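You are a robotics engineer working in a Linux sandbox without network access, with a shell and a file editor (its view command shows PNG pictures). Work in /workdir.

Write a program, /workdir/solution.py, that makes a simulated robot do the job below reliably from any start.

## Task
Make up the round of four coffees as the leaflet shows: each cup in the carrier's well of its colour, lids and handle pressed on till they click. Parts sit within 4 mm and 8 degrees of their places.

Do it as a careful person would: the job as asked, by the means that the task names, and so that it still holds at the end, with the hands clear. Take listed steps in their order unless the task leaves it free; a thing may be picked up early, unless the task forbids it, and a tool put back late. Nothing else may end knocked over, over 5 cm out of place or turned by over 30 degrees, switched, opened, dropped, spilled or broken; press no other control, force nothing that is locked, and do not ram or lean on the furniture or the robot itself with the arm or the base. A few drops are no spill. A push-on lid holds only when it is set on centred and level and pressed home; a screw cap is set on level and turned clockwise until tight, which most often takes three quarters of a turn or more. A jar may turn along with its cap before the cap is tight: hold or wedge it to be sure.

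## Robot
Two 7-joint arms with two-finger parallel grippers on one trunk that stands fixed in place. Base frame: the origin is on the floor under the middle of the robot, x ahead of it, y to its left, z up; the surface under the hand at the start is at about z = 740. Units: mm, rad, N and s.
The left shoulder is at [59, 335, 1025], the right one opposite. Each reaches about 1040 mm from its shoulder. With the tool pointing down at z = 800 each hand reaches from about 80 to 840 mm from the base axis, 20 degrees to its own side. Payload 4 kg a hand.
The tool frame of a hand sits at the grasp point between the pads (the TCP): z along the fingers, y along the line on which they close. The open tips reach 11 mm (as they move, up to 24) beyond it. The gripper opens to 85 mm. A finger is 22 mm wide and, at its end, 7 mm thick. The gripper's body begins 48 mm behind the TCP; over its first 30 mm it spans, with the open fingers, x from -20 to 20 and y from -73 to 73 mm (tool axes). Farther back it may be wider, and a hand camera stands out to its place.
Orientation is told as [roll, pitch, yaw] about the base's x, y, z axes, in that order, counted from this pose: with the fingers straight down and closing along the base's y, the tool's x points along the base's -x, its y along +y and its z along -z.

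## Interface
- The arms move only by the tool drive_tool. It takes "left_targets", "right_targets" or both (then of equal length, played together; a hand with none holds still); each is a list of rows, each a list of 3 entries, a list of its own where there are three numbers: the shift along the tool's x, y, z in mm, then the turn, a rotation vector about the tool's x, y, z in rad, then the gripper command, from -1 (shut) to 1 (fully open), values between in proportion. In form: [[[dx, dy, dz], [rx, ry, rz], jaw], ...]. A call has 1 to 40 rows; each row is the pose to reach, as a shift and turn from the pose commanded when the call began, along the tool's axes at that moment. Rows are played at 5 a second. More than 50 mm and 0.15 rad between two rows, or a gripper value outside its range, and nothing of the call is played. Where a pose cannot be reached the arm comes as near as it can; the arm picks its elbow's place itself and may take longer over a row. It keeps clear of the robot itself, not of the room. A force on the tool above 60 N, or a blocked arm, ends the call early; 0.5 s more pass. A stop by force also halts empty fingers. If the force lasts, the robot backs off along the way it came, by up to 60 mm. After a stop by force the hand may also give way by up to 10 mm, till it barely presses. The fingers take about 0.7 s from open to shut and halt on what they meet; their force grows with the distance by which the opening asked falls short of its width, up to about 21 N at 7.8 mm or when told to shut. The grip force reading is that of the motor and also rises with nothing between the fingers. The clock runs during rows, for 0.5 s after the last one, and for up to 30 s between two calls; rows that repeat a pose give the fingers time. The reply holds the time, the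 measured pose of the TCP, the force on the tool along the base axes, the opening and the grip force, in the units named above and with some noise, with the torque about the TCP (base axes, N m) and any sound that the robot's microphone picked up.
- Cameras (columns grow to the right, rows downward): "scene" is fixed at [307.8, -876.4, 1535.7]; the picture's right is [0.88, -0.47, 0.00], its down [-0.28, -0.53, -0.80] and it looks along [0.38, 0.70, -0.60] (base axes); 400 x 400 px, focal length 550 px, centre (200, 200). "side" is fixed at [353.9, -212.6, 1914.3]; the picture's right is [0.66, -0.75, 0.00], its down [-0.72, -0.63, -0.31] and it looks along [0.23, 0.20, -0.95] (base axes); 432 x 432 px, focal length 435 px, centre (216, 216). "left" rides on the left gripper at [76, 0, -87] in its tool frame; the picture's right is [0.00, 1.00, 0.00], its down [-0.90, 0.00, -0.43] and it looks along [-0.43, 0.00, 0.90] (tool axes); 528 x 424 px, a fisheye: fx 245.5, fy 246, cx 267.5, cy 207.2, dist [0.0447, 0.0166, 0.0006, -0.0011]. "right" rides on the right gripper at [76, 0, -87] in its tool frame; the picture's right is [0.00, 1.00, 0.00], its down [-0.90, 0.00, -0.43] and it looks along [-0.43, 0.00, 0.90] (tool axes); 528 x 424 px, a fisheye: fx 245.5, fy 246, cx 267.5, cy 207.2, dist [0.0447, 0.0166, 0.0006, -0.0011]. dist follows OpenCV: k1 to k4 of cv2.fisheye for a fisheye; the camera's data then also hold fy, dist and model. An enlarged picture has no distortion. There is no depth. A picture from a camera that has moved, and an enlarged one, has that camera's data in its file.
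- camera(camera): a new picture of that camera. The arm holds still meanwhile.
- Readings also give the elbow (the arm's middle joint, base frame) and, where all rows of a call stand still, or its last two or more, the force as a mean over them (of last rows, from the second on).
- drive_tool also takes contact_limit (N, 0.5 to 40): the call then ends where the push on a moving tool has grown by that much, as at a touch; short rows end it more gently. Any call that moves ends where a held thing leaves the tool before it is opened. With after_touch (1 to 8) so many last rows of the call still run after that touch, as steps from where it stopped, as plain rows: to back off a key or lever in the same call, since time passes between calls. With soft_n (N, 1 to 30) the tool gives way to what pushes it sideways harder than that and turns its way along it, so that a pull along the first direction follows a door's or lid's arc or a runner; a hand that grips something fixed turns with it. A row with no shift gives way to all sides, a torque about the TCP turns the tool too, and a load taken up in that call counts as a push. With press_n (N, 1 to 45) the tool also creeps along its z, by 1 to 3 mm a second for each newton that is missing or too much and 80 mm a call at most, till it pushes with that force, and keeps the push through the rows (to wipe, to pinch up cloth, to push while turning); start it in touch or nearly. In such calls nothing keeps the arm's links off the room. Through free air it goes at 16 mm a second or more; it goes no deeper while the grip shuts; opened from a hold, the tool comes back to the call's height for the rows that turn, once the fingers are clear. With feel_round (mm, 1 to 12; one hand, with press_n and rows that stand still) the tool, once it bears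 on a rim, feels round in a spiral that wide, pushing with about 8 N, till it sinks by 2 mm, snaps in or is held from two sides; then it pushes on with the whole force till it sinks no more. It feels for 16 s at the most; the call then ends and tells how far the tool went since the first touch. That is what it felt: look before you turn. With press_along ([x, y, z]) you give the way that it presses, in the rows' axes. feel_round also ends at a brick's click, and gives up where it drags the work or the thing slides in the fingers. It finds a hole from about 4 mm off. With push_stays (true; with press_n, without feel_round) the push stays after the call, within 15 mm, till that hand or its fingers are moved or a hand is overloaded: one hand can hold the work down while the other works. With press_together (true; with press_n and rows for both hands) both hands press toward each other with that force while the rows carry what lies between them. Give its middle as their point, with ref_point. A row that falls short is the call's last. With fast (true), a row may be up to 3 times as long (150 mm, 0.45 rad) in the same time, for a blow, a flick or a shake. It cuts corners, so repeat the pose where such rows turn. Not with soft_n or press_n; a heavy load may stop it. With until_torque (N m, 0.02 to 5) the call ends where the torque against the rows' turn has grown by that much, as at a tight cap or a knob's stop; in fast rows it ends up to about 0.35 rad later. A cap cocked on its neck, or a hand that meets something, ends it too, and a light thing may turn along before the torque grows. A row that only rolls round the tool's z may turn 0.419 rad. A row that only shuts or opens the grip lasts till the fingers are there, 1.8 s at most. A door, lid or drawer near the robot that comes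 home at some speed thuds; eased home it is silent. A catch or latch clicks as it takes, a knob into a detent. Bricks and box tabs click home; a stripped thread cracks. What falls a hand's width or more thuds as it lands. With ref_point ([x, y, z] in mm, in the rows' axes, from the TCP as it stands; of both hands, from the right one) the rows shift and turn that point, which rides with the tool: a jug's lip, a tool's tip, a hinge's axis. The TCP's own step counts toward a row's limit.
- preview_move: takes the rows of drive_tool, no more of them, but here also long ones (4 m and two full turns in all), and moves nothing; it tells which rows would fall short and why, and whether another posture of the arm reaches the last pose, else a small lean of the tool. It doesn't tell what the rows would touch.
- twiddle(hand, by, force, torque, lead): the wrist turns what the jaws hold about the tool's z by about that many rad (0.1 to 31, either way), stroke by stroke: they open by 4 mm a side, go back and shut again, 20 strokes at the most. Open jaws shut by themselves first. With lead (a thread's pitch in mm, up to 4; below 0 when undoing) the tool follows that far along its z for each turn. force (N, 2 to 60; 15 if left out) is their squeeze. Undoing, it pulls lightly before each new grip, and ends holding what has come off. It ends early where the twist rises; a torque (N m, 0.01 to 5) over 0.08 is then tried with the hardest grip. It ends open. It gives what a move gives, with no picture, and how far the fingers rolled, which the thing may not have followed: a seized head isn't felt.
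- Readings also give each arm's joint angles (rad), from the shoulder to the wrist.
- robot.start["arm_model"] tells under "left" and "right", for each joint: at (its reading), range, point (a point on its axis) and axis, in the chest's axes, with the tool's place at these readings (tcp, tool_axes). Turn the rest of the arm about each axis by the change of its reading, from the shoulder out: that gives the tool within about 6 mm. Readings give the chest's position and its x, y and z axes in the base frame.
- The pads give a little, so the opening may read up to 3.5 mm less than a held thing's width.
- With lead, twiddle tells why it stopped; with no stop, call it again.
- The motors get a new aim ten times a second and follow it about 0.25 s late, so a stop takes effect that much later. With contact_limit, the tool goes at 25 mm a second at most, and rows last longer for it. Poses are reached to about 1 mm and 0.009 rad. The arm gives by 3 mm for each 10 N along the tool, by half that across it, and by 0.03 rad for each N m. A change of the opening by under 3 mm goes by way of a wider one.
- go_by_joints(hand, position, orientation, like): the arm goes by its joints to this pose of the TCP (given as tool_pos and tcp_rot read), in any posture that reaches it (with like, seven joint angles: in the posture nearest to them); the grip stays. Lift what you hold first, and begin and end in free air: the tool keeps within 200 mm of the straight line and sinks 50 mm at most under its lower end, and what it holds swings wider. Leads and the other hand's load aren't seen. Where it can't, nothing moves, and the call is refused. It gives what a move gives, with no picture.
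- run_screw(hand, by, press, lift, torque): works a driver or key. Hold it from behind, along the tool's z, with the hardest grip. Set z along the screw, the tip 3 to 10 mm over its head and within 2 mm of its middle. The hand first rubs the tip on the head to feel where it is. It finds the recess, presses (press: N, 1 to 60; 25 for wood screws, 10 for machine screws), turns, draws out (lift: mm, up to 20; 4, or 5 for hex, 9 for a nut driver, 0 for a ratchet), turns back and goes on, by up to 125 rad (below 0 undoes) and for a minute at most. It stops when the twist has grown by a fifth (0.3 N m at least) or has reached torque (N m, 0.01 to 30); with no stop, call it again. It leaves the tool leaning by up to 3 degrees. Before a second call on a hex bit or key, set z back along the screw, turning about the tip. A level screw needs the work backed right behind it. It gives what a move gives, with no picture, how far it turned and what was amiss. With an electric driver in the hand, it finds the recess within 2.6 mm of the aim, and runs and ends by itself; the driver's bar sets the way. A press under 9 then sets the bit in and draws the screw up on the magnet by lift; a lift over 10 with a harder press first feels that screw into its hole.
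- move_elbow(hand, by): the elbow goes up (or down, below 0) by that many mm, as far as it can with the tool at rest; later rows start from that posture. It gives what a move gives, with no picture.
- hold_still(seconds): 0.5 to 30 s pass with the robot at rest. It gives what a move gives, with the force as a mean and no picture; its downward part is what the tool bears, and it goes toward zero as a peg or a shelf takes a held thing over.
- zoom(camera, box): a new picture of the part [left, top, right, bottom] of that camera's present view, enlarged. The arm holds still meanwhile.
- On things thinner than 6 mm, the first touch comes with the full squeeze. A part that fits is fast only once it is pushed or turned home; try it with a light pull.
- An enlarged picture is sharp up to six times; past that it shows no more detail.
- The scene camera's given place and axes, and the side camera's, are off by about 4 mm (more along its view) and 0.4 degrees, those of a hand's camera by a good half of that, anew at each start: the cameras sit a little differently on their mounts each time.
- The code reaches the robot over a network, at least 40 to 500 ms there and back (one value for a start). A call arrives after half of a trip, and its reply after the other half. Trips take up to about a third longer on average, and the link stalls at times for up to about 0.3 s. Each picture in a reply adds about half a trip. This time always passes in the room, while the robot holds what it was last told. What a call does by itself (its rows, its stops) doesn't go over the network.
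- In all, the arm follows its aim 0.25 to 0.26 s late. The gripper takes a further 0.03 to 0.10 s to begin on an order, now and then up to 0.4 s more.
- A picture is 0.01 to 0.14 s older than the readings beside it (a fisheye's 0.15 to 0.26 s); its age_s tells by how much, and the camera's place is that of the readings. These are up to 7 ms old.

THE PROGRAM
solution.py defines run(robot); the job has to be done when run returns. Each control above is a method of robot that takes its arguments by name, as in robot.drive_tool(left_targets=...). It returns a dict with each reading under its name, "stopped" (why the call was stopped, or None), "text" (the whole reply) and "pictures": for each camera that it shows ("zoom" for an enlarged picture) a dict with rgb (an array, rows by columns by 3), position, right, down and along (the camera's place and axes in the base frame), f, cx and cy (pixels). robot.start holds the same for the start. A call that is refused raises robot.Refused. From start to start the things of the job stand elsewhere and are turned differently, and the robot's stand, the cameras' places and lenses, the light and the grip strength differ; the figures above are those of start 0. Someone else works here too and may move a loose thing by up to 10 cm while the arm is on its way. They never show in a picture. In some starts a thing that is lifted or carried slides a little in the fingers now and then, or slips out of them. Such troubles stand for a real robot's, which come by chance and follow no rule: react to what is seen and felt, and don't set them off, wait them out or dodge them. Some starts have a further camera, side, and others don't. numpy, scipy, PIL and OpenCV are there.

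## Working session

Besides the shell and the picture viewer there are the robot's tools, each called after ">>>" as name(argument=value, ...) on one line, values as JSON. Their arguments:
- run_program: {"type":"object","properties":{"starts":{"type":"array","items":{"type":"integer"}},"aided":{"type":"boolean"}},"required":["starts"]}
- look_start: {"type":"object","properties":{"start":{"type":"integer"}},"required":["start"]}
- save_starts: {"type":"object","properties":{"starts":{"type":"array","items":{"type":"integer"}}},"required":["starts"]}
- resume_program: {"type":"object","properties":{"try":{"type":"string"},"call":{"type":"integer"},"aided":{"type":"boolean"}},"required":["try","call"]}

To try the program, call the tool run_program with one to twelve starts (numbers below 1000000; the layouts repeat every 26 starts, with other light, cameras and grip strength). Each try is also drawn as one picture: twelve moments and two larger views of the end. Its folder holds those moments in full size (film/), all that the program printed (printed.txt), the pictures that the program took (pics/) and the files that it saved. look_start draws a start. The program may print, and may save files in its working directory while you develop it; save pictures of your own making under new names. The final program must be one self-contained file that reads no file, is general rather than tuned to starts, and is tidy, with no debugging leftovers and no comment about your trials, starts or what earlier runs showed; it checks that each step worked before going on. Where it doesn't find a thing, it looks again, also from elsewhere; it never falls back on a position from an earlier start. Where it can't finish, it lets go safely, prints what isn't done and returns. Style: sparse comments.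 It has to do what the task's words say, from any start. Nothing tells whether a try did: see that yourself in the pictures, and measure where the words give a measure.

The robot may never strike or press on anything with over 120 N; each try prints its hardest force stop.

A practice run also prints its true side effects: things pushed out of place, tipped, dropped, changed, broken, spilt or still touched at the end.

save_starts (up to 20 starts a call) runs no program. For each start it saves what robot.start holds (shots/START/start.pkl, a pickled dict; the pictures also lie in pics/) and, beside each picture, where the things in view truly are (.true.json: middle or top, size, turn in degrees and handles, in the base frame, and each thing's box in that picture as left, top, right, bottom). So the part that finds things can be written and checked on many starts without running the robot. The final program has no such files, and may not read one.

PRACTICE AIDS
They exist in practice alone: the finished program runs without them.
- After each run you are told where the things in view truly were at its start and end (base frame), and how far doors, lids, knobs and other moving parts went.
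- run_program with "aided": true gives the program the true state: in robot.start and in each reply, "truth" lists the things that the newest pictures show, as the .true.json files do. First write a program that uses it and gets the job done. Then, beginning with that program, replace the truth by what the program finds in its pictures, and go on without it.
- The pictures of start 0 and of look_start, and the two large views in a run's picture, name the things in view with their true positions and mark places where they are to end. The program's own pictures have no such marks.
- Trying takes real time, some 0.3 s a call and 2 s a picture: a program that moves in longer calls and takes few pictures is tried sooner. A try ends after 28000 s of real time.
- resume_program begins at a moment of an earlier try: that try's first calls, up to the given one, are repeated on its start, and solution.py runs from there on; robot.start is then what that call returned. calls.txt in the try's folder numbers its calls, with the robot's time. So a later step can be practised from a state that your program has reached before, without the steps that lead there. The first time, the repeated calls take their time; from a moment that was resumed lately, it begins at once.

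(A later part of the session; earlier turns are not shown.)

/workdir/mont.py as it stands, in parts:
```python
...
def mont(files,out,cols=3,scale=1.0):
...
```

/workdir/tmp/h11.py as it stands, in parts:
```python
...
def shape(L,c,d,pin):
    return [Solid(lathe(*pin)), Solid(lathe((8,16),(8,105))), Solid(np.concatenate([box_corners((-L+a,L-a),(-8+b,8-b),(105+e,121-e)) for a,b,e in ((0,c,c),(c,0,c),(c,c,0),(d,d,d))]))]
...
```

>>> run_program(starts=[135,136,137,138,139,140,141,142,143,144,145,146])

```text
start 135: the program ran to its end; ended at 550 s after 383 calls; force stops 0; side effects: none; picture: runs/065_start135/film.png
truly, at the start (base frame, mm): cup carrier middle [534.0, -95.0, 755.0], turned -14.0 degrees; red espresso cup middle [559.0, 178.0, 785.0], turned -157.0 degrees; green espresso cup middle [508.0, 312.0, 767.0], turned -155.0 degrees; blue espresso cup middle [656.0, 166.0, 785.0], turned 90.0 degrees; yellow espresso cup middle [666.0, 249.0, 785.0], turned -153.0 degrees; espresso lid middle [700.0, -189.0, 748.0], turned -19.0 degrees; espresso lid middle [627.0, -407.0, 748.0], turned 17.0 degrees; espresso lid middle [704.0, -29.0, 748.0], turned -162.0 degrees; espresso lid middle [634.0, -283.0, 748.0], turned 162.0 degrees; carrier handle middle [479.0, -315.0, 748.0], turned -22.0 degrees
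truly, at the end (base frame, mm): cup carrier middle [534.0, -95.0, 755.0], turned -14.0 degrees; red espresso cup middle [501.0, -39.0, 774.0], turned -171.0 degrees; green espresso cup middle [591.0, -63.0, 774.0], turned 171.0 degrees; blue espresso cup middle [479.0, -129.0, 774.0], turned 60.0 degrees; yellow espresso cup middle [566.0, -151.0, 774.0], turned 179.0 degrees; espresso lid middle [501.0, -39.0, 803.0], turned 1.0 degrees; espresso lid middle [591.0, -63.0, 803.0], turned 47.0 degrees; espresso lid middle [566.0, -151.0, 803.0], turned -169.0 degrees; espresso lid middle [479.0, -129.0, 803.0], turned -174.0 degrees; carrier handle middle [534.0, -95.0, 811.0], turned -14.0 degrees
The round is made up.

start 136: the program ran to its end; ended at 562 s after 377 calls; force stops 0; side effects: none; picture: runs/065_start136/film.png
truly, at the start (base frame, mm): cup carrier middle [665.0, 10.0, 755.0], turned -90.0 degrees; red espresso cup middle [804.0, 66.0, 767.0], turned -132.0 degrees; green espresso cup middle [492.0, 121.0, 767.0], turned -56.0 degrees; blue espresso cup middle [545.0, 294.0, 767.0], turned 95.0 degrees; yellow espresso cup middle [646.0, 322.0, 785.0], turned 33.0 degrees; espresso lid middle [499.0, -36.0, 748.0], turned -73.0 degrees; espresso lid middle [509.0, -329.0, 748.0], turned 32.0 degrees; espresso lid middle [673.0, -207.0, 748.0], turned -9.0 degrees; espresso lid middle [934.0, -261.0, 748.0], turned -168.0 degrees; carrier handle middle [551.0, -184.0, 748.0], turned 13.0 degrees
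truly, at the end (base frame, mm): cup carrier middle [665.0, 10.0, 755.0], turned -90.0 degrees; red espresso cup middle [711.0, 56.0, 774.0], turned -111.0 degrees; green espresso cup middle [711.0, -35.0, 774.0], turned -78.0 degrees; blue espresso cup middle [618.0, 57.0, 774.0], turned 72.0 degrees; yellow espresso cup middle [619.0, -36.0, 774.0], turned 0.0 degrees; espresso lid middle [711.0, -35.0, 803.0], turned -85.0 degrees; espresso lid middle [618.0, 57.0, 803.0], turned 66.0 degrees; espresso lid middle [619.0, -36.0, 803.0], turned 2.0 degrees; espresso lid middle [711.0, 56.0, 803.0], turned -123.0 degrees; carrier handle middle [665.0, 10.0, 811.0], turned 90.0 degrees; ring burr middle [575.0, -825.0, 751.0], turned -90.0 degrees
The round is made up.

start 137: the program ran to its end; ended at 531 s after 397 calls; force stops 0; side effects: none; picture: runs/065_start137/film.png
truly, at the start (base frame, mm): cup carrier middle [623.0, -9.0, 755.0], turned -91.0 degrees; red espresso cup middle [616.0, 148.0, 785.0], turned -20.0 degrees; green espresso cup middle [616.0, 247.0, 785.0], turned 2.0 degrees; blue espresso cup middle [693.0, -181.0, 767.0], turned 176.0 degrees; yellow espresso cup middle [516.0, 220.0, 767.0], turned -148.0 degrees; espresso lid middle [599.0, -416.0, 748.0], turned 25.0 degrees; espresso lid middle [886.0, -335.0, 748.0], turned -171.0 degrees; espresso lid middle [645.0, -261.0, 748.0], turned 50.0 degrees; espresso lid middle [704.0, -356.0, 748.0], turned -55.0 degrees; carrier handle middle [508.0, -190.0, 748.0], turned -36.0 degrees; leaflet middle [925.0, 77.0, 873.0], turned -92.0 degrees
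truly, at the end (base frame, mm): cup carrier middle [621.0, -9.0, 755.0], turned -91.0 degrees; red espresso cup middle [667.0, 36.0, 774.0], turned -29.0 degrees; green espresso cup middle [666.0, -55.0, 774.0], turned -20.0 degrees; blue espresso cup middle [577.0, 37.0, 774.0], turned -162.0 degrees; yellow espresso cup middle [576.0, -55.0, 774.0], turned -171.0 degrees; espresso lid middle [666.0, -55.0, 803.0], turned 59.0 degrees; espresso lid middle [667.0, 36.0, 803.0], turned -159.0 degrees; espresso lid middle [577.0, 37.0, 803.0], turned 84.0 degrees; espresso lid middle [576.0, -55.0, 803.0], turned -21.0 degrees; carrier handle middle [621.0, -9.0, 811.0], turned 89.0 degrees
The round is made up.

start 138: the program ran to its end; ended at 593 s after 378 calls; force stops 0; side effects: none; picture: runs/065_start138/film.png
truly, at the start (base frame, mm): cup carrier middle [634.0, -56.0, 755.0], turned -89.0 degrees; red espresso cup middle [480.0, -99.0, 767.0], turned 88.0 degrees; green espresso cup middle [478.0, 50.0, 767.0], turned -4.0 degrees; blue espresso cup middle [685.0, 105.0, 767.0], turned 133.0 degrees; yellow espresso cup middle [548.0, 208.0, 785.0], turned -52.0 degrees; espresso lid middle [748.0, 98.0, 748.0], turned -167.0 degrees; espresso lid middle [803.0, -338.0, 748.0], turned -154.0 degrees; espresso lid middle [686.0, -201.0, 748.0], turned -133.0 degrees; espresso lid middle [603.0, -347.0, 748.0], turned 165.0 degrees; carrier handle middle [528.0, -226.0, 748.0], turned -8.0 degrees
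truly, at the end (base frame, mm): cup carrier middle [634.0, -56.0, 755.0], turned -89.0 degrees; red espresso cup middle [679.0, -10.0, 774.0], turned 77.0 degrees; green espresso cup middle [680.0, -100.0, 774.0], turned -25.0 degrees; blue espresso cup middle [587.0, -9.0, 774.0], turned 122.0 degrees; yellow espresso cup middle [588.0, -102.0, 774.0], turned -76.0 degrees; espresso lid middle [587.0, -9.0, 803.0], turned -178.0 degrees; espresso lid middle [680.0, -100.0, 803.0], turned -132.0 degrees; espresso lid middle [588.0, -102.0, 803.0], turned -123.0 degrees; espresso lid middle [679.0, -10.0, 803.0], turned -162.0 degrees; carrier handle middle [634.0, -56.0, 811.0], turned 91.0 degrees
The round is made up.

start 139: the program ran to its end; ended at 671 s after 393 calls; force stops 0; side effects: none; picture: runs/065_start139/film.png
truly, at the start (base frame, mm): cup carrier middle [597.0, -109.0, 755.0], turned -91.0 degrees; red espresso cup middle [480.0, 28.0, 767.0], turned 118.0 degrees; green espresso cup middle [555.0, 239.0, 785.0], turned -13.0 degrees; blue espresso cup middle [671.0, 60.0, 767.0], turned -37.0 degrees; yellow espresso cup middle [700.0, 311.0, 767.0], turned -144.0 degrees; espresso lid middle [661.0, -453.0, 748.0], turned 65.0 degrees; espresso lid middle [461.0, -457.0, 748.0], turned -24.0 degrees; espresso lid middle [744.0, -96.0, 748.0], turned 10.0 degrees; espresso lid middle [722.0, -297.0, 748.0], turned -55.0 degrees; carrier handle middle [600.0, -316.0, 748.0], turned -4.0 degrees; leaflet middle [906.0, -27.0, 873.0], turned -88.0 degrees
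truly, at the end (base frame, mm): cup carrier middle [597.0, -110.0, 755.0], turned -91.0 degrees; red espresso cup middle [643.0, -64.0, 774.0], turned 114.0 degrees; green espresso cup middle [643.0, -155.0, 774.0], turned 0.0 degrees; blue espresso cup middle [552.0, -64.0, 774.0], turned -47.0 degrees; yellow espresso cup middle [550.0, -154.0, 774.0], turned 168.0 degrees; espresso lid middle [643.0, -64.0, 803.0], turned 98.0 degrees; espresso lid middle [550.0, -154.0, 803.0], turned 9.0 degrees; espresso lid middle [552.0, -64.0, 803.0], turned 21.0 degrees; espresso lid middle [643.0, -155.0, 803.0], turned -43.0 degrees; carrier handle middle [597.0, -110.0, 811.0], turned 89.0 degrees
The round is made up.

start 140: the program ran to its end; ended at 683 s after 394 calls; force stops 0; side effects: none; picture: runs/065_start140/film.png
truly, at the start (base frame, mm): cup carrier middle [526.0, 41.0, 755.0], turned 98.0 degrees; red espresso cup middle [575.0, 185.0, 767.0], turned 88.0 degrees; green espresso cup middle [536.0, 404.0, 785.0], turned 178.0 degrees; blue espresso cup middle [450.0, 201.0, 767.0], turned 37.0 degrees; yellow espresso cup middle [628.0, 293.0, 785.0], turned 52.0 degrees; espresso lid middle [812.0, -294.0, 748.0], turned 3.0 degrees; espresso lid middle [671.0, -307.0, 748.0], turned -38.0 degrees; espresso lid middle [713.0, -14.0, 748.0], turned 71.0 degrees; espresso lid middle [671.0, -191.0, 748.0], turned 73.0 degrees; carrier handle middle [497.0, -155.0, 748.0], turned -5.0 degrees
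truly, at the end (base frame, mm): cup carrier middle [526.0, 41.0, 755.0], turned 98.0 degrees; red espresso cup middle [487.0, -11.0, 774.0], turned 78.0 degrees; green espresso cup middle [474.0, 79.0, 774.0], turned 142.0 degrees; blue espresso cup middle [577.0, 1.0, 774.0], turned 27.0 degrees; yellow espresso cup middle [566.0, 93.0, 774.0], turned 22.0 degrees; espresso lid middle [566.0, 93.0, 803.0], turned 36.0 degrees; espresso lid middle [487.0, -11.0, 803.0], turned -4.0 degrees; espresso lid middle [474.0, 79.0, 803.0], turned 93.0 degrees; espresso lid middle [577.0, 1.0, 803.0], turned 95.0 degrees; carrier handle middle [526.0, 41.0, 811.0], turned 98.0 degrees; ring burr middle [525.0, -775.0, 751.0], turned -90.0 degrees
The round is made up.

start 141: the program ran to its end; ended at 998 s after 633 calls; force stops 0; side effects: none; picture: runs/065_start141/film.png
truly, at the start (base frame, mm): cup carrier middle [605.0, 7.0, 755.0], turned -153.0 degrees; red espresso cup middle [640.0, 200.0, 785.0], turned 104.0 degrees; green espresso cup middle [713.0, 339.0, 785.0], turned -50.0 degrees; blue espresso cup middle [566.0, 403.0, 767.0], turned 131.0 degrees; yellow espresso cup middle [530.0, 259.0, 767.0], turned -127.0 degrees; espresso lid middle [688.0, -159.0, 748.0], turned -173.0 degrees; espresso lid middle [760.0, -242.0, 748.0], turned 98.0 degrees; espresso lid middle [620.0, -377.0, 748.0], turned 30.0 degrees; espresso lid middle [856.0, -371.0, 748.0], turned 125.0 degrees; carrier handle middle [491.0, -197.0, 748.0], turned 24.0 degrees
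truly, at the end (base frame, mm): 
Trying again: the lid slipped out.
Trying again: the lid lies the other way up.
Trying again: the lid is not where it was.
Trying again: the lid did not go into its place.
Trying again: the lid did not go into its place.
Trying again: the lid did not go into its place.
Trying again: the lid is not where it was.
Trying again: the lid lies the other way up.
Trying again: the lid slipped out.
Trying again: the lid was not found.
Giving up: the lid was not found.
Not done: the blue cup has no lid pressed on; the handle is not pressed home.

start 142: the program ran to its end; ended at 565 s after 402 calls; force stops 0; side effects: none; picture: runs/065_start142/film.png
truly, at the start (base frame, mm): cup carrier middle [414.0, -53.0, 755.0], turned -152.0 degrees; red espresso cup middle [666.0, 302.0, 785.0], turned 174.0 degrees; green espresso cup middle [764.0, 288.0, 767.0], turned -135.0 degrees; blue espresso cup middle [676.0, 221.0, 785.0], turned 122.0 degrees; yellow espresso cup middle [456.0, 149.0, 767.0], turned 98.0 degrees; espresso lid middle [652.0, -3.0, 748.0], turned -53.0 degrees; espresso lid middle [888.0, -313.0, 748.0], turned -74.0 degrees; espresso lid middle [533.0, -301.0, 748.0], turned 173.0 degrees; espresso lid middle [653.0, -404.0, 748.0], turned 93.0 degrees; carrier handle middle [662.0, -278.0, 748.0], turned 12.0 degrees
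truly, at the end (base frame, mm): cup carrier middle [414.0, -53.0, 755.0], turned -152.0 degrees; red espresso cup middle [477.0, -73.0, 774.0], turned 126.0 degrees; green espresso cup middle [393.0, -114.0, 774.0], turned 154.0 degrees; blue espresso cup middle [432.0, 9.0, 774.0], turned 87.0 degrees; yellow espresso cup middle [353.0, -34.0, 774.0], turned 76.0 degrees; espresso lid middle [477.0, -73.0, 803.0], turned -52.0 degrees; espresso lid middle [432.0, 9.0, 803.0], turned -7.0 degrees; espresso lid middle [353.0, -34.0, 803.0], turned -141.0 degrees; espresso lid middle [393.0, -114.0, 803.0], turned 137.0 degrees; carrier handle middle [414.0, -53.0, 811.0], turned 28.0 degrees
Trying again: the right hand met something on its way down.
Trying again: the lid has moved.
The round is made up.

start 143: the program ran to its end; ended at 520 s after 380 calls; force stops 0; side effects: none; picture: runs/065_start143/film.png
truly, at the start (base frame, mm): cup carrier middle [696.0, -132.0, 755.0], turned -94.0 degrees; red espresso cup middle [561.0, 315.0, 767.0], turned 39.0 degrees; green espresso cup middle [475.0, 96.0, 767.0], turned 24.0 degrees; blue espresso cup middle [659.0, 243.0, 785.0], turned -6.0 degrees; yellow espresso cup middle [599.0, 90.0, 785.0], turned 98.0 degrees; espresso lid middle [624.0, -324.0, 748.0], turned -3.0 degrees; espresso lid middle [539.0, -108.0, 748.0], turned -177.0 degrees; espresso lid middle [750.0, -311.0, 748.0], turned 35.0 degrees; espresso lid middle [736.0, -483.0, 748.0], turned -163.0 degrees; carrier handle middle [412.0, -199.0, 748.0], turned 28.0 degrees
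truly, at the end (base frame, mm): cup carrier middle [696.0, -132.0, 755.0], turned -94.0 degrees; red espresso cup middle [744.0, -89.0, 774.0], turned -13.0 degrees; green espresso cup middle [738.0, -182.0, 774.0], turned -8.0 degrees; blue espresso cup middle [652.0, -84.0, 774.0], turned -32.0 degrees; yellow espresso cup middle [646.0, -173.0, 774.0], turned 72.0 degrees; espresso lid middle [738.0, -182.0, 803.0], turned 8.0 degrees; espresso lid middle [744.0, -89.0, 803.0], turned 172.0 degrees; espresso lid middle [646.0, -173.0, 803.0], turned 47.0 degrees; espresso lid middle [652.0, -84.0, 803.0], turned -130.0 degrees; carrier handle middle [696.0, -132.0, 811.0], turned 86.0 degrees
The round is made up.

start 144: the program ran to its end; ended at 607 s after 383 calls; force stops 0; side effects: none; picture: runs/065_start144/film.png
truly, at the start (base frame, mm): cup carrier middle [446.0, -59.0, 755.0], turned -105.0 degrees; red espresso cup middle [573.0, 124.0, 785.0], turned 51.0 degrees; green espresso cup middle [719.0, -47.0, 767.0], turned 141.0 degrees; blue espresso cup middle [754.0, 259.0, 767.0], turned -157.0 degrees; yellow espresso cup middle [533.0, 318.0, 767.0], turned 78.0 degrees; espresso lid middle [603.0, -108.0, 748.0], turned -34.0 degrees; espresso lid middle [680.0, -318.0, 748.0], turned 97.0 degrees; espresso lid middle [865.0, -392.0, 748.0], turned 96.0 degrees; espresso lid middle [574.0, -490.0, 748.0], turned -28.0 degrees; carrier handle middle [444.0, -280.0, 748.0], turned 9.0 degrees
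truly, at the end (base frame, mm): cup carrier middle [446.0, -59.0, 755.0], turned -105.0 degrees; red espresso cup middle [501.0, -27.0, 774.0], turned 49.0 degrees; green espresso cup middle [478.0, -116.0, 774.0], turned 144.0 degrees; blue espresso cup middle [412.0, -2.0, 774.0], turned 155.0 degrees; yellow espresso cup middle [390.0, -90.0, 774.0], turned 32.0 degrees; espresso lid middle [390.0, -90.0, 803.0], turned -22.0 degrees; espresso lid middle [412.0, -2.0, 803.0], turned 139.0 degrees; espresso lid middle [501.0, -27.0, 803.0], turned 96.0 degrees; espresso lid middle [478.0, -116.0, 803.0], turned 18.0 degrees; carrier handle middle [446.0, -59.0, 811.0], turned 75.0 degrees
The round is made up.

start 145: the program ran to its end; ended at 562 s after 394 calls; force stops 0; side effects: none; picture: runs/065_start145/film.png
truly, at the start (base frame, mm): cup carrier middle [637.0, -31.0, 755.0], turned 5.0 degrees; red espresso cup middle [750.0, 309.0, 767.0], turned 87.0 degrees; green espresso cup middle [534.0, 248.0, 785.0], turned -112.0 degrees; blue espresso cup middle [488.0, -136.0, 783.0], turned 146.0 degrees; yellow espresso cup middle [760.0, 202.0, 767.0], turned 52.0 degrees; espresso lid middle [749.0, -459.0, 748.0], turned 108.0 degrees; espresso lid middle [655.0, -322.0, 748.0], turned -82.0 degrees; espresso lid middle [483.0, -114.0, 748.0], turned -99.0 degrees; espresso lid middle [596.0, -412.0, 748.0], turned -116.0 degrees; carrier handle middle [446.0, -257.0, 748.0], turned -22.0 degrees
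truly, at the end (base frame, mm): cup carrier middle [637.0, -31.0, 755.0], turned 5.0 degrees; red espresso cup middle [586.0, 12.0, 774.0], turned 52.0 degrees; green espresso cup middle [679.0, 18.0, 774.0], turned -122.0 degrees; blue espresso cup middle [596.0, -81.0, 774.0], turned 155.0 degrees; yellow espresso cup middle [687.0, -72.0, 774.0], turned 31.0 degrees; espresso lid middle [596.0, -81.0, 803.0], turned 140.0 degrees; espresso lid middle [586.0, 12.0, 803.0], turned -48.0 degrees; espresso lid middle [679.0, 18.0, 803.0], turned -76.0 degrees; espresso lid middle [687.0, -72.0, 803.0], turned -84.0 degrees; carrier handle middle [637.0, -31.0, 811.0], turned 5.0 degrees
The round is made up.

start 146: the program ran to its end; ended at 571 s after 398 calls; force stops 0; side effects: none; picture: runs/065_start146/film.png
truly, at the start (base frame, mm): cup carrier middle [632.0, 2.0, 755.0], turned 2.0 degrees; red espresso cup middle [468.0, 133.0, 767.0], turned 168.0 degrees; green espresso cup middle [768.0, 195.0, 767.0], turned 92.0 degrees; blue espresso cup middle [571.0, 292.0, 785.0], turned 139.0 degrees; yellow espresso cup middle [457.0, 261.0, 767.0], turned 17.0 degrees; espresso lid middle [460.0, -80.0, 748.0], turned -22.0 degrees; espresso lid middle [640.0, -362.0, 748.0], turned -175.0 degrees; espresso lid middle [756.0, -315.0, 748.0], turned 114.0 degrees; espresso lid middle [530.0, -368.0, 748.0], turned 106.0 degrees; carrier handle middle [651.0, -173.0, 748.0], turned 19.0 degrees
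truly, at the end (base frame, mm): cup carrier middle [632.0, 2.0, 755.0], turned 2.0 degrees; red espresso cup middle [584.0, 45.0, 774.0], turned 167.0 degrees; green espresso cup middle [675.0, 50.0, 774.0], turned 80.0 degrees; blue espresso cup middle [589.0, -46.0, 774.0], turned 110.0 degrees; yellow espresso cup middle [680.0, -43.0, 774.0], turned -18.0 degrees; espresso lid middle [675.0, 50.0, 803.0], turned 1.0 degrees; espresso lid middle [589.0, -46.0, 803.0], turned -140.0 degrees; espresso lid middle [584.0, 45.0, 803.0], turned 147.0 degrees; espresso lid middle [680.0, -43.0, 803.0], turned 140.0 degrees; carrier handle middle [632.0, 2.0, 811.0], turned 2.0 degrees; ring burr middle [525.0, -825.0, 751.0], turned -90.0 degrees
The round is made up.
```

```bash
cd /workdir; ls runs/065_start141 runs/065_start141/film; ls runs/065_start141/pics | grep png | wc -l; cat runs/065_start141/printed.txt; sed -n '1,3p' runs/065_start141/calls.txt | cut -c1-300; grep -n "camera" runs/065_start141/calls.txt | tail -52 | cut -c1-120
```

```text
runs/065_start141:
calls.txt
film
film.png
pics
printed.txt
solution.py

runs/065_start141/film:
00_0s.png
01_43s.png
02_78s.png
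03_122s.png
04_173s.png
05_246s.png
06_309s.png
07_426s.png
08_588s.png
09_727s.png
10_854s.png
11_998s.png
100
Trying again: the lid slipped out.
Trying again: the lid lies the other way up.
Trying again: the lid is not where it was.
Trying again: the lid did not go into its place.
Trying again: the lid did not go into its place.
Trying again: the lid did not go into its place.
Trying again: the lid is not where it was.
Trying again: the lid lies the other way up.
Trying again: the lid slipped out.
Trying again: the lid was not found.
Giving up: the lid was not found.
Not done: the blue cup has no lid pressed on; the handle is not pressed home.
1 0.7 s preview_move
2 6.4 s drive_tool
3 8.4 s drive_tool
234:234 384.7 s camera
245:245 402.0 s camera
249:249 409.8 s camera
255:255 420.0 s camera
259:259 425.7 s camera
265:265 433.4 s camera
288:288 466.3 s camera
292:292 474.1 s camera
301:301 487.3 s camera
305:305 493.0 s camera
311:311 501.0 s camera
324:324 523.2 s camera
330:330 534.7 s camera
336:336 542.1 s camera
340:340 550.3 s camera
346:346 560.0 s camera
350:350 566.7 s camera
354:354 574.5 s camera
363:363 587.8 s camera
367:367 592.3 s camera
373:373 600.4 s camera
411:411 646.1 s camera
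417:417 654.0 s camera
447:447 691.7 s camera
453:453 699.1 s camera
488:488 750.4 s camera
494:494 760.3 s camera
500:500 773.7 s camera
504:504 781.3 s camera
510:510 792.4 s camera
514:514 798.7 s camera
519:519 804.4 s camera
523:523 812.5 s camera
528:528 821.4 s camera
551:551 870.8 s camera
555:555 876.1 s camera
561:561 885.8 s camera
565:565 890.9 s camera
571:571 900.9 s camera
575:575 906.8 s camera
581:581 915.9 s camera
585:585 921.8 s camera
589:589 928.6 s camera
596:596 940.6 s camera
600:600 945.7 s camera
604:604 950.9 s camera
608:608 957.4 s camera
612:612 964.3 s camera
616:616 970.8 s camera
622:622 979.4 s camera
626:626 985.3 s camera
630:630 991.3 s camera
```

View /workdir/runs/065_start141/film.png

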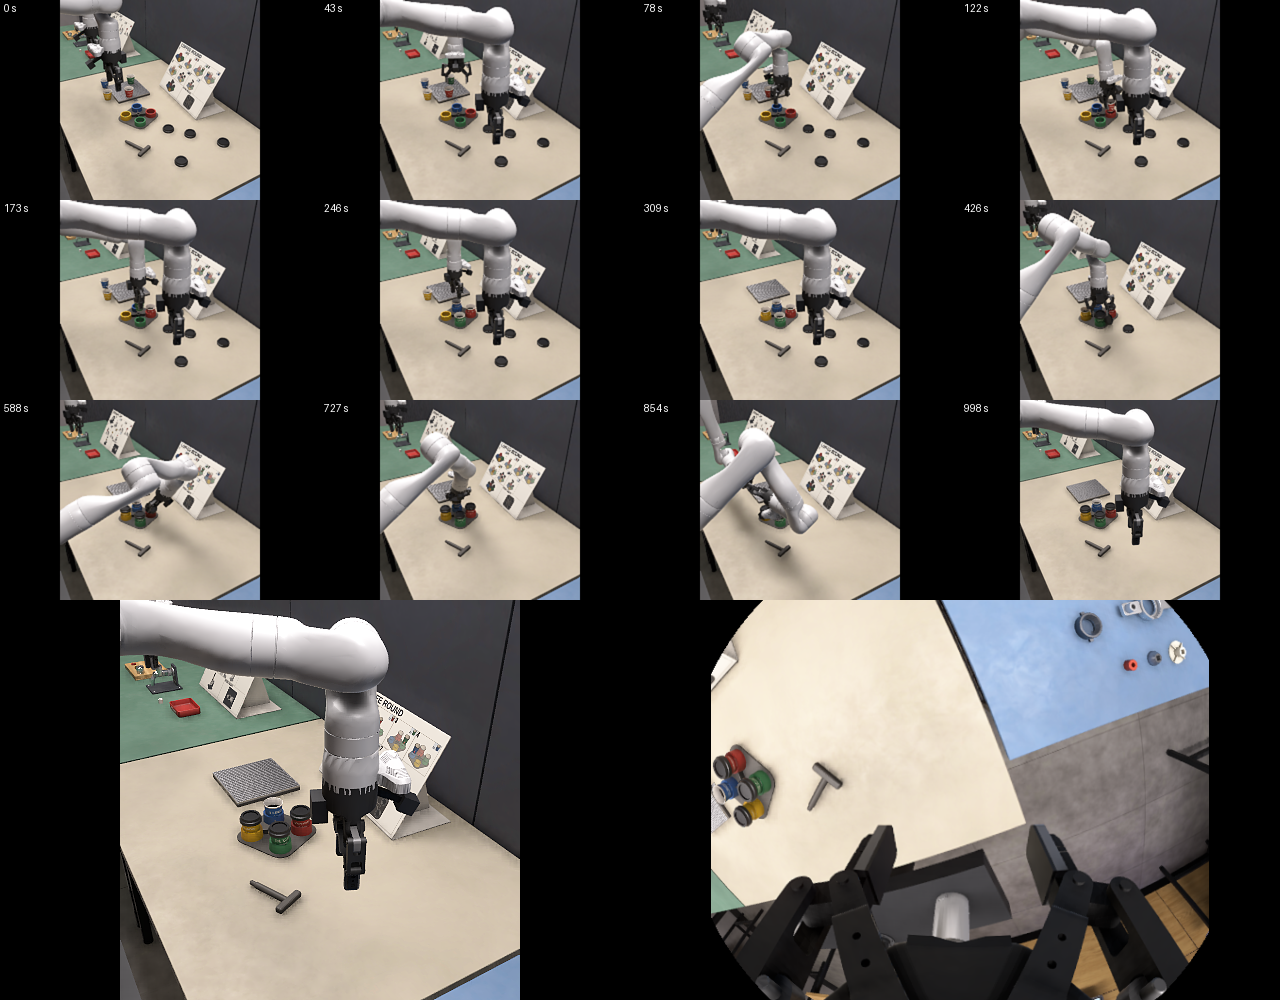

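```bash
cd /workdir; ls runs/065_start141/pics | grep png | tr '\n' ' '; cat mont.py; sed -n '330,560p' runs/065_start141/calls.txt | cut -c1-160 | grep -v "drive_tool$\|preview_move$\|hold_still$" | head -50
```

```text
000_left.png 000_right.png 000_scene.png 000_side.png 010_right.png 015_right.png 022_left.png 028_left.png 033_left.png 038_left.png 046_right.png 051_right.png 056_right.png 064_left.png 069_left.png 076_left.png 081_left.png 088_left.png 094_left.png 099_left.png 103_left.png 108_left.png 117_left.png 121_left.png 128_left.png 136_left.png 141_left.png 145_left.png 150_left.png 157_left.png 161_left.png 168_left.png 173_left.png 178_left.png 182_left.png 187_left.png 194_left.png 199_left.png 205_left.png 214_left.png 218_left.png 225_right.png 229_right.png 238_right.png 248_right.png 252_right.png 261_right.png 265_right.png 272_right.png 283_right.png 288_right.png 294_right.png 299_right.png 305_right.png 329_right.png 334_right.png 343_right.png 347_right.png 354_right.png 367_left.png 374_right.png 380_right.png 384_right.png 391_right.png 395_right.png 399_right.png 408_right.png 413_right.png 419_right.png 458_right.png 465_right.png 496_right.png 502_right.png 538_right.png 544_left.png 551_right.png 555_right.png 561_right.png 565_right.png 570_right.png 575_right.png 580_right.png 604_left.png 608_left.png 614_right.png 618_right.png 625_left.png 629_left.png 635_right.png 639_right.png 643_right.png 650_left.png 654_left.png 659_left.png 663_left.png 667_left.png 671_left.png 677_right.png 681_right.png 685_right.png import sys,cv2,numpy as np
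def mont(files,out,cols=3,scale=1.0):
    ims=[cv2.imread(f) if isinstance(f,str) else f for f in files]
    h=max(i.shape[0] for i in ims);w=max(i.shape[1] for i in ims)
    rows=(len(ims)+cols-1)//cols
    M=np.zeros((rows*h,cols*w,3),np.uint8)
    for k,i in enumerate(ims):
        M[k//cols*h:k//cols*h+i.shape[0],k%cols*w:k%cols*w+i.shape[1]]=i
    if scale!=1: M=cv2.resize(M,None,fx=scale,fy=scale,interpolation=cv2.INTER_CUBIC if scale>1 else cv2.INTER_AREA)
    cv2.imwrite(out,M)
if __name__=='__main__':
    mont(sys.argv[4:],sys.argv[1],int(sys.argv[2]),float(sys.argv[3]))
330 534.7 s camera
336 542.1 s camera
340 550.3 s camera
346 560.0 s camera
350 566.7 s camera
354 574.5 s camera
363 587.8 s camera
367 592.3 s camera
373 600.4 s camera
411 646.1 s camera
417 654.0 s camera
447 691.7 s camera
453 699.1 s camera
488 750.4 s camera
494 760.3 s camera
500 773.7 s camera
504 781.3 s camera
510 792.4 s camera
514 798.7 s camera
519 804.4 s camera
523 812.5 s camera
528 821.4 s camera
551 870.8 s camera
555 876.1 s camera
```

```bash
cd /workdir; python3 - <<'E'
import cv2,glob
from mont import mont
ims=[]
for n in (367,374,380,384,391,395,399,408,413,419,458,538,544,551,555,561,565,570,575,580):
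    f=glob.glob(f'runs/065_start141/pics/{n:03d}_*.png')[0]; im=cv2.imread(f); cv2.putText(im,f[-13:-4],(4,24),0,.9,(0,255,255),2); ims.append(im)
mont(ims,'tmp/a.png',5,0.7)
E
```

```text
(no output)
```

View /workdir/tmp/a.png

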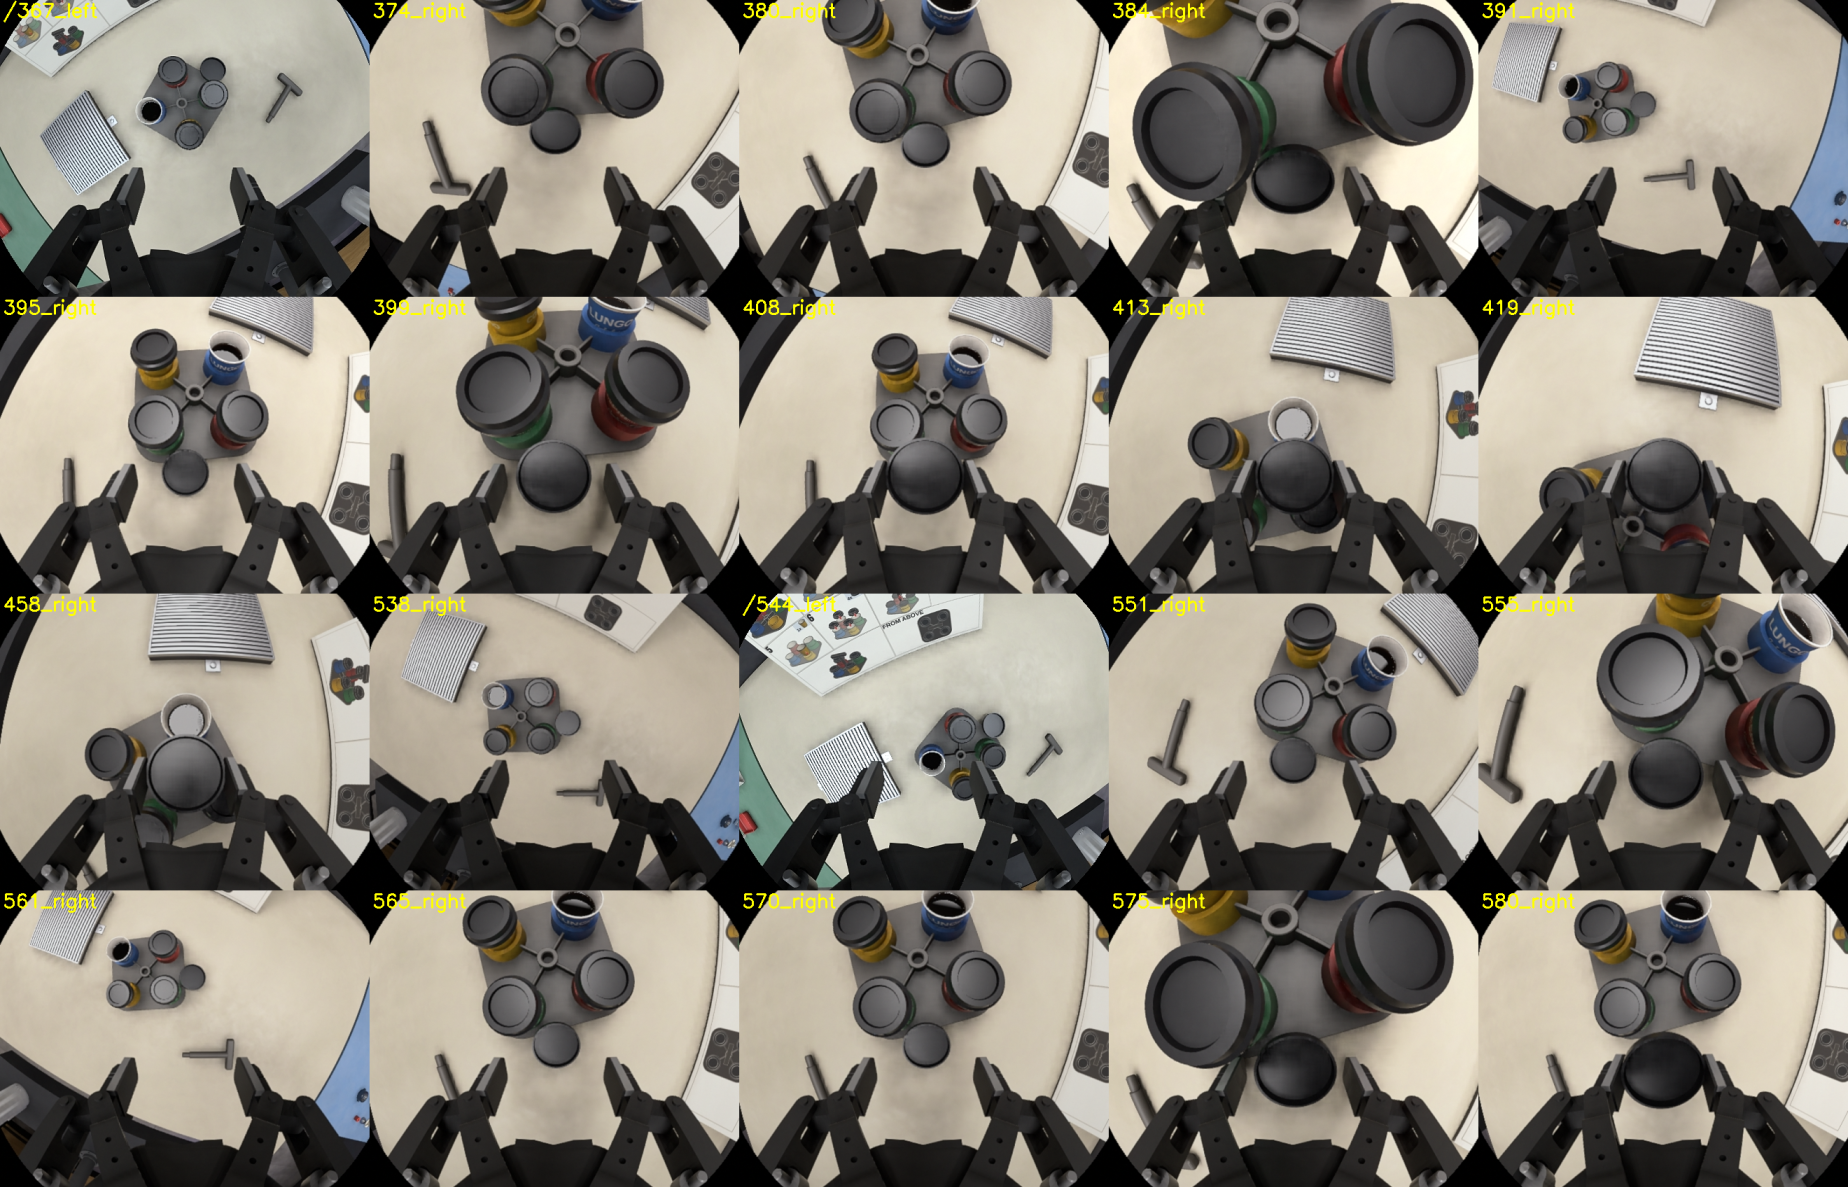

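```bash
cd /workdir; sed -n '520,556p' runs/065_start141/calls.txt | tr '\n' ';'; ls tmp | tr '\n' ' '; grep -l hand_over runs/*/trace.txt | tr '\n' ' '; python3 - <<'E'
import cv2,glob
from mont import mont
ims=[]
for f in ['film/10_854s.png']+[f'pics/{n}.png' for n in ('604_left','608_left','614_right','618_right','625_left')]:
    im=cv2.imread('runs/065_start141/'+f); im=cv2.resize(im,None,fx=424/im.shape[0],fy=424/im.shape[0]); cv2.putText(im,f[5:-4],(4,24),0,.9,(0,255,255),2); ims.append(im)
mont(ims,'tmp/a.png',3,1.0)
E
```

```text
520 806.1 s drive_tool;521 810.5 s drive_tool;522 812.0 s hold_still;523 812.5 s camera;524 814.0 s drive_tool;525 815.6 s drive_tool;526 819.5 s drive_tool;527 821.0 s hold_still;528 821.4 s camera;529 823.9 s preview_move;530 829.9 s drive_tool;531 832.8 s drive_tool;532 833.1 s preview_move;533 836.9 s drive_tool;534 842.3 s drive_tool;535 843.6 s drive_tool;536 844.8 s drive_tool;537 845.8 s drive_tool;538 846.9 s drive_tool;539 848.7 s drive_tool;540 850.7 s drive_tool;541 853.2 s drive_tool;542 853.5 s preview_move;543 858.1 s drive_tool;544 858.6 s preview_move;545 863.1 s drive_tool;546 864.5 s hold_still;547 866.3 s drive_tool;548 866.7 s preview_move;549 868.9 s drive_tool;550 870.5 s hold_still;551 870.8 s camera;552 871.8 s preview_move;553 874.2 s drive_tool;554 875.8 s hold_still;555 876.1 s camera;556 876.9 s preview_move;014_start12.png 014_start5.png a.png ab.sh b.png b.py c.py c1.py c2.py c3.py c4.py c5.py cal.pkl cups.py cyc.sh e1.py e2.py e3.py e4.py e5.py ev.py ev2.py ev3.py ev4.py exp_c.py exp_e.py exp_l.py exp_t.py flip.sh flip_t.py g1.py g2.py g3.py h.py h1.py h10.py h11.py h12.py h13.py h14.py h2.pkl h2.py h3.py h4.pkl h4.py h5.py h6.py h7.py h8.py h9.py held_handles.pkl k.py l1.py mk.sh mv.py mv2.py mv3.py p.py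 p2.py raw.py res.py res_t.py s.py s1.py s2.py s3.pkl s3.py s4.py sl.py sol_mod.py sol_old.py st.py t.py t2.py t3.py t4.py t5.py t6.py t7.py t8.py t9.py t9b.py true_tips.pkl u1.py u2.py u3.py u4.py u5.py unused.py v.py w1.py runs/036_start2/trace.txt runs/048_start42/trace.txt runs/048_start43/trace.txt runs/048_start44/trace.txt runs/063_start118/trace.txt runs/064_start131/trace.txt 
```

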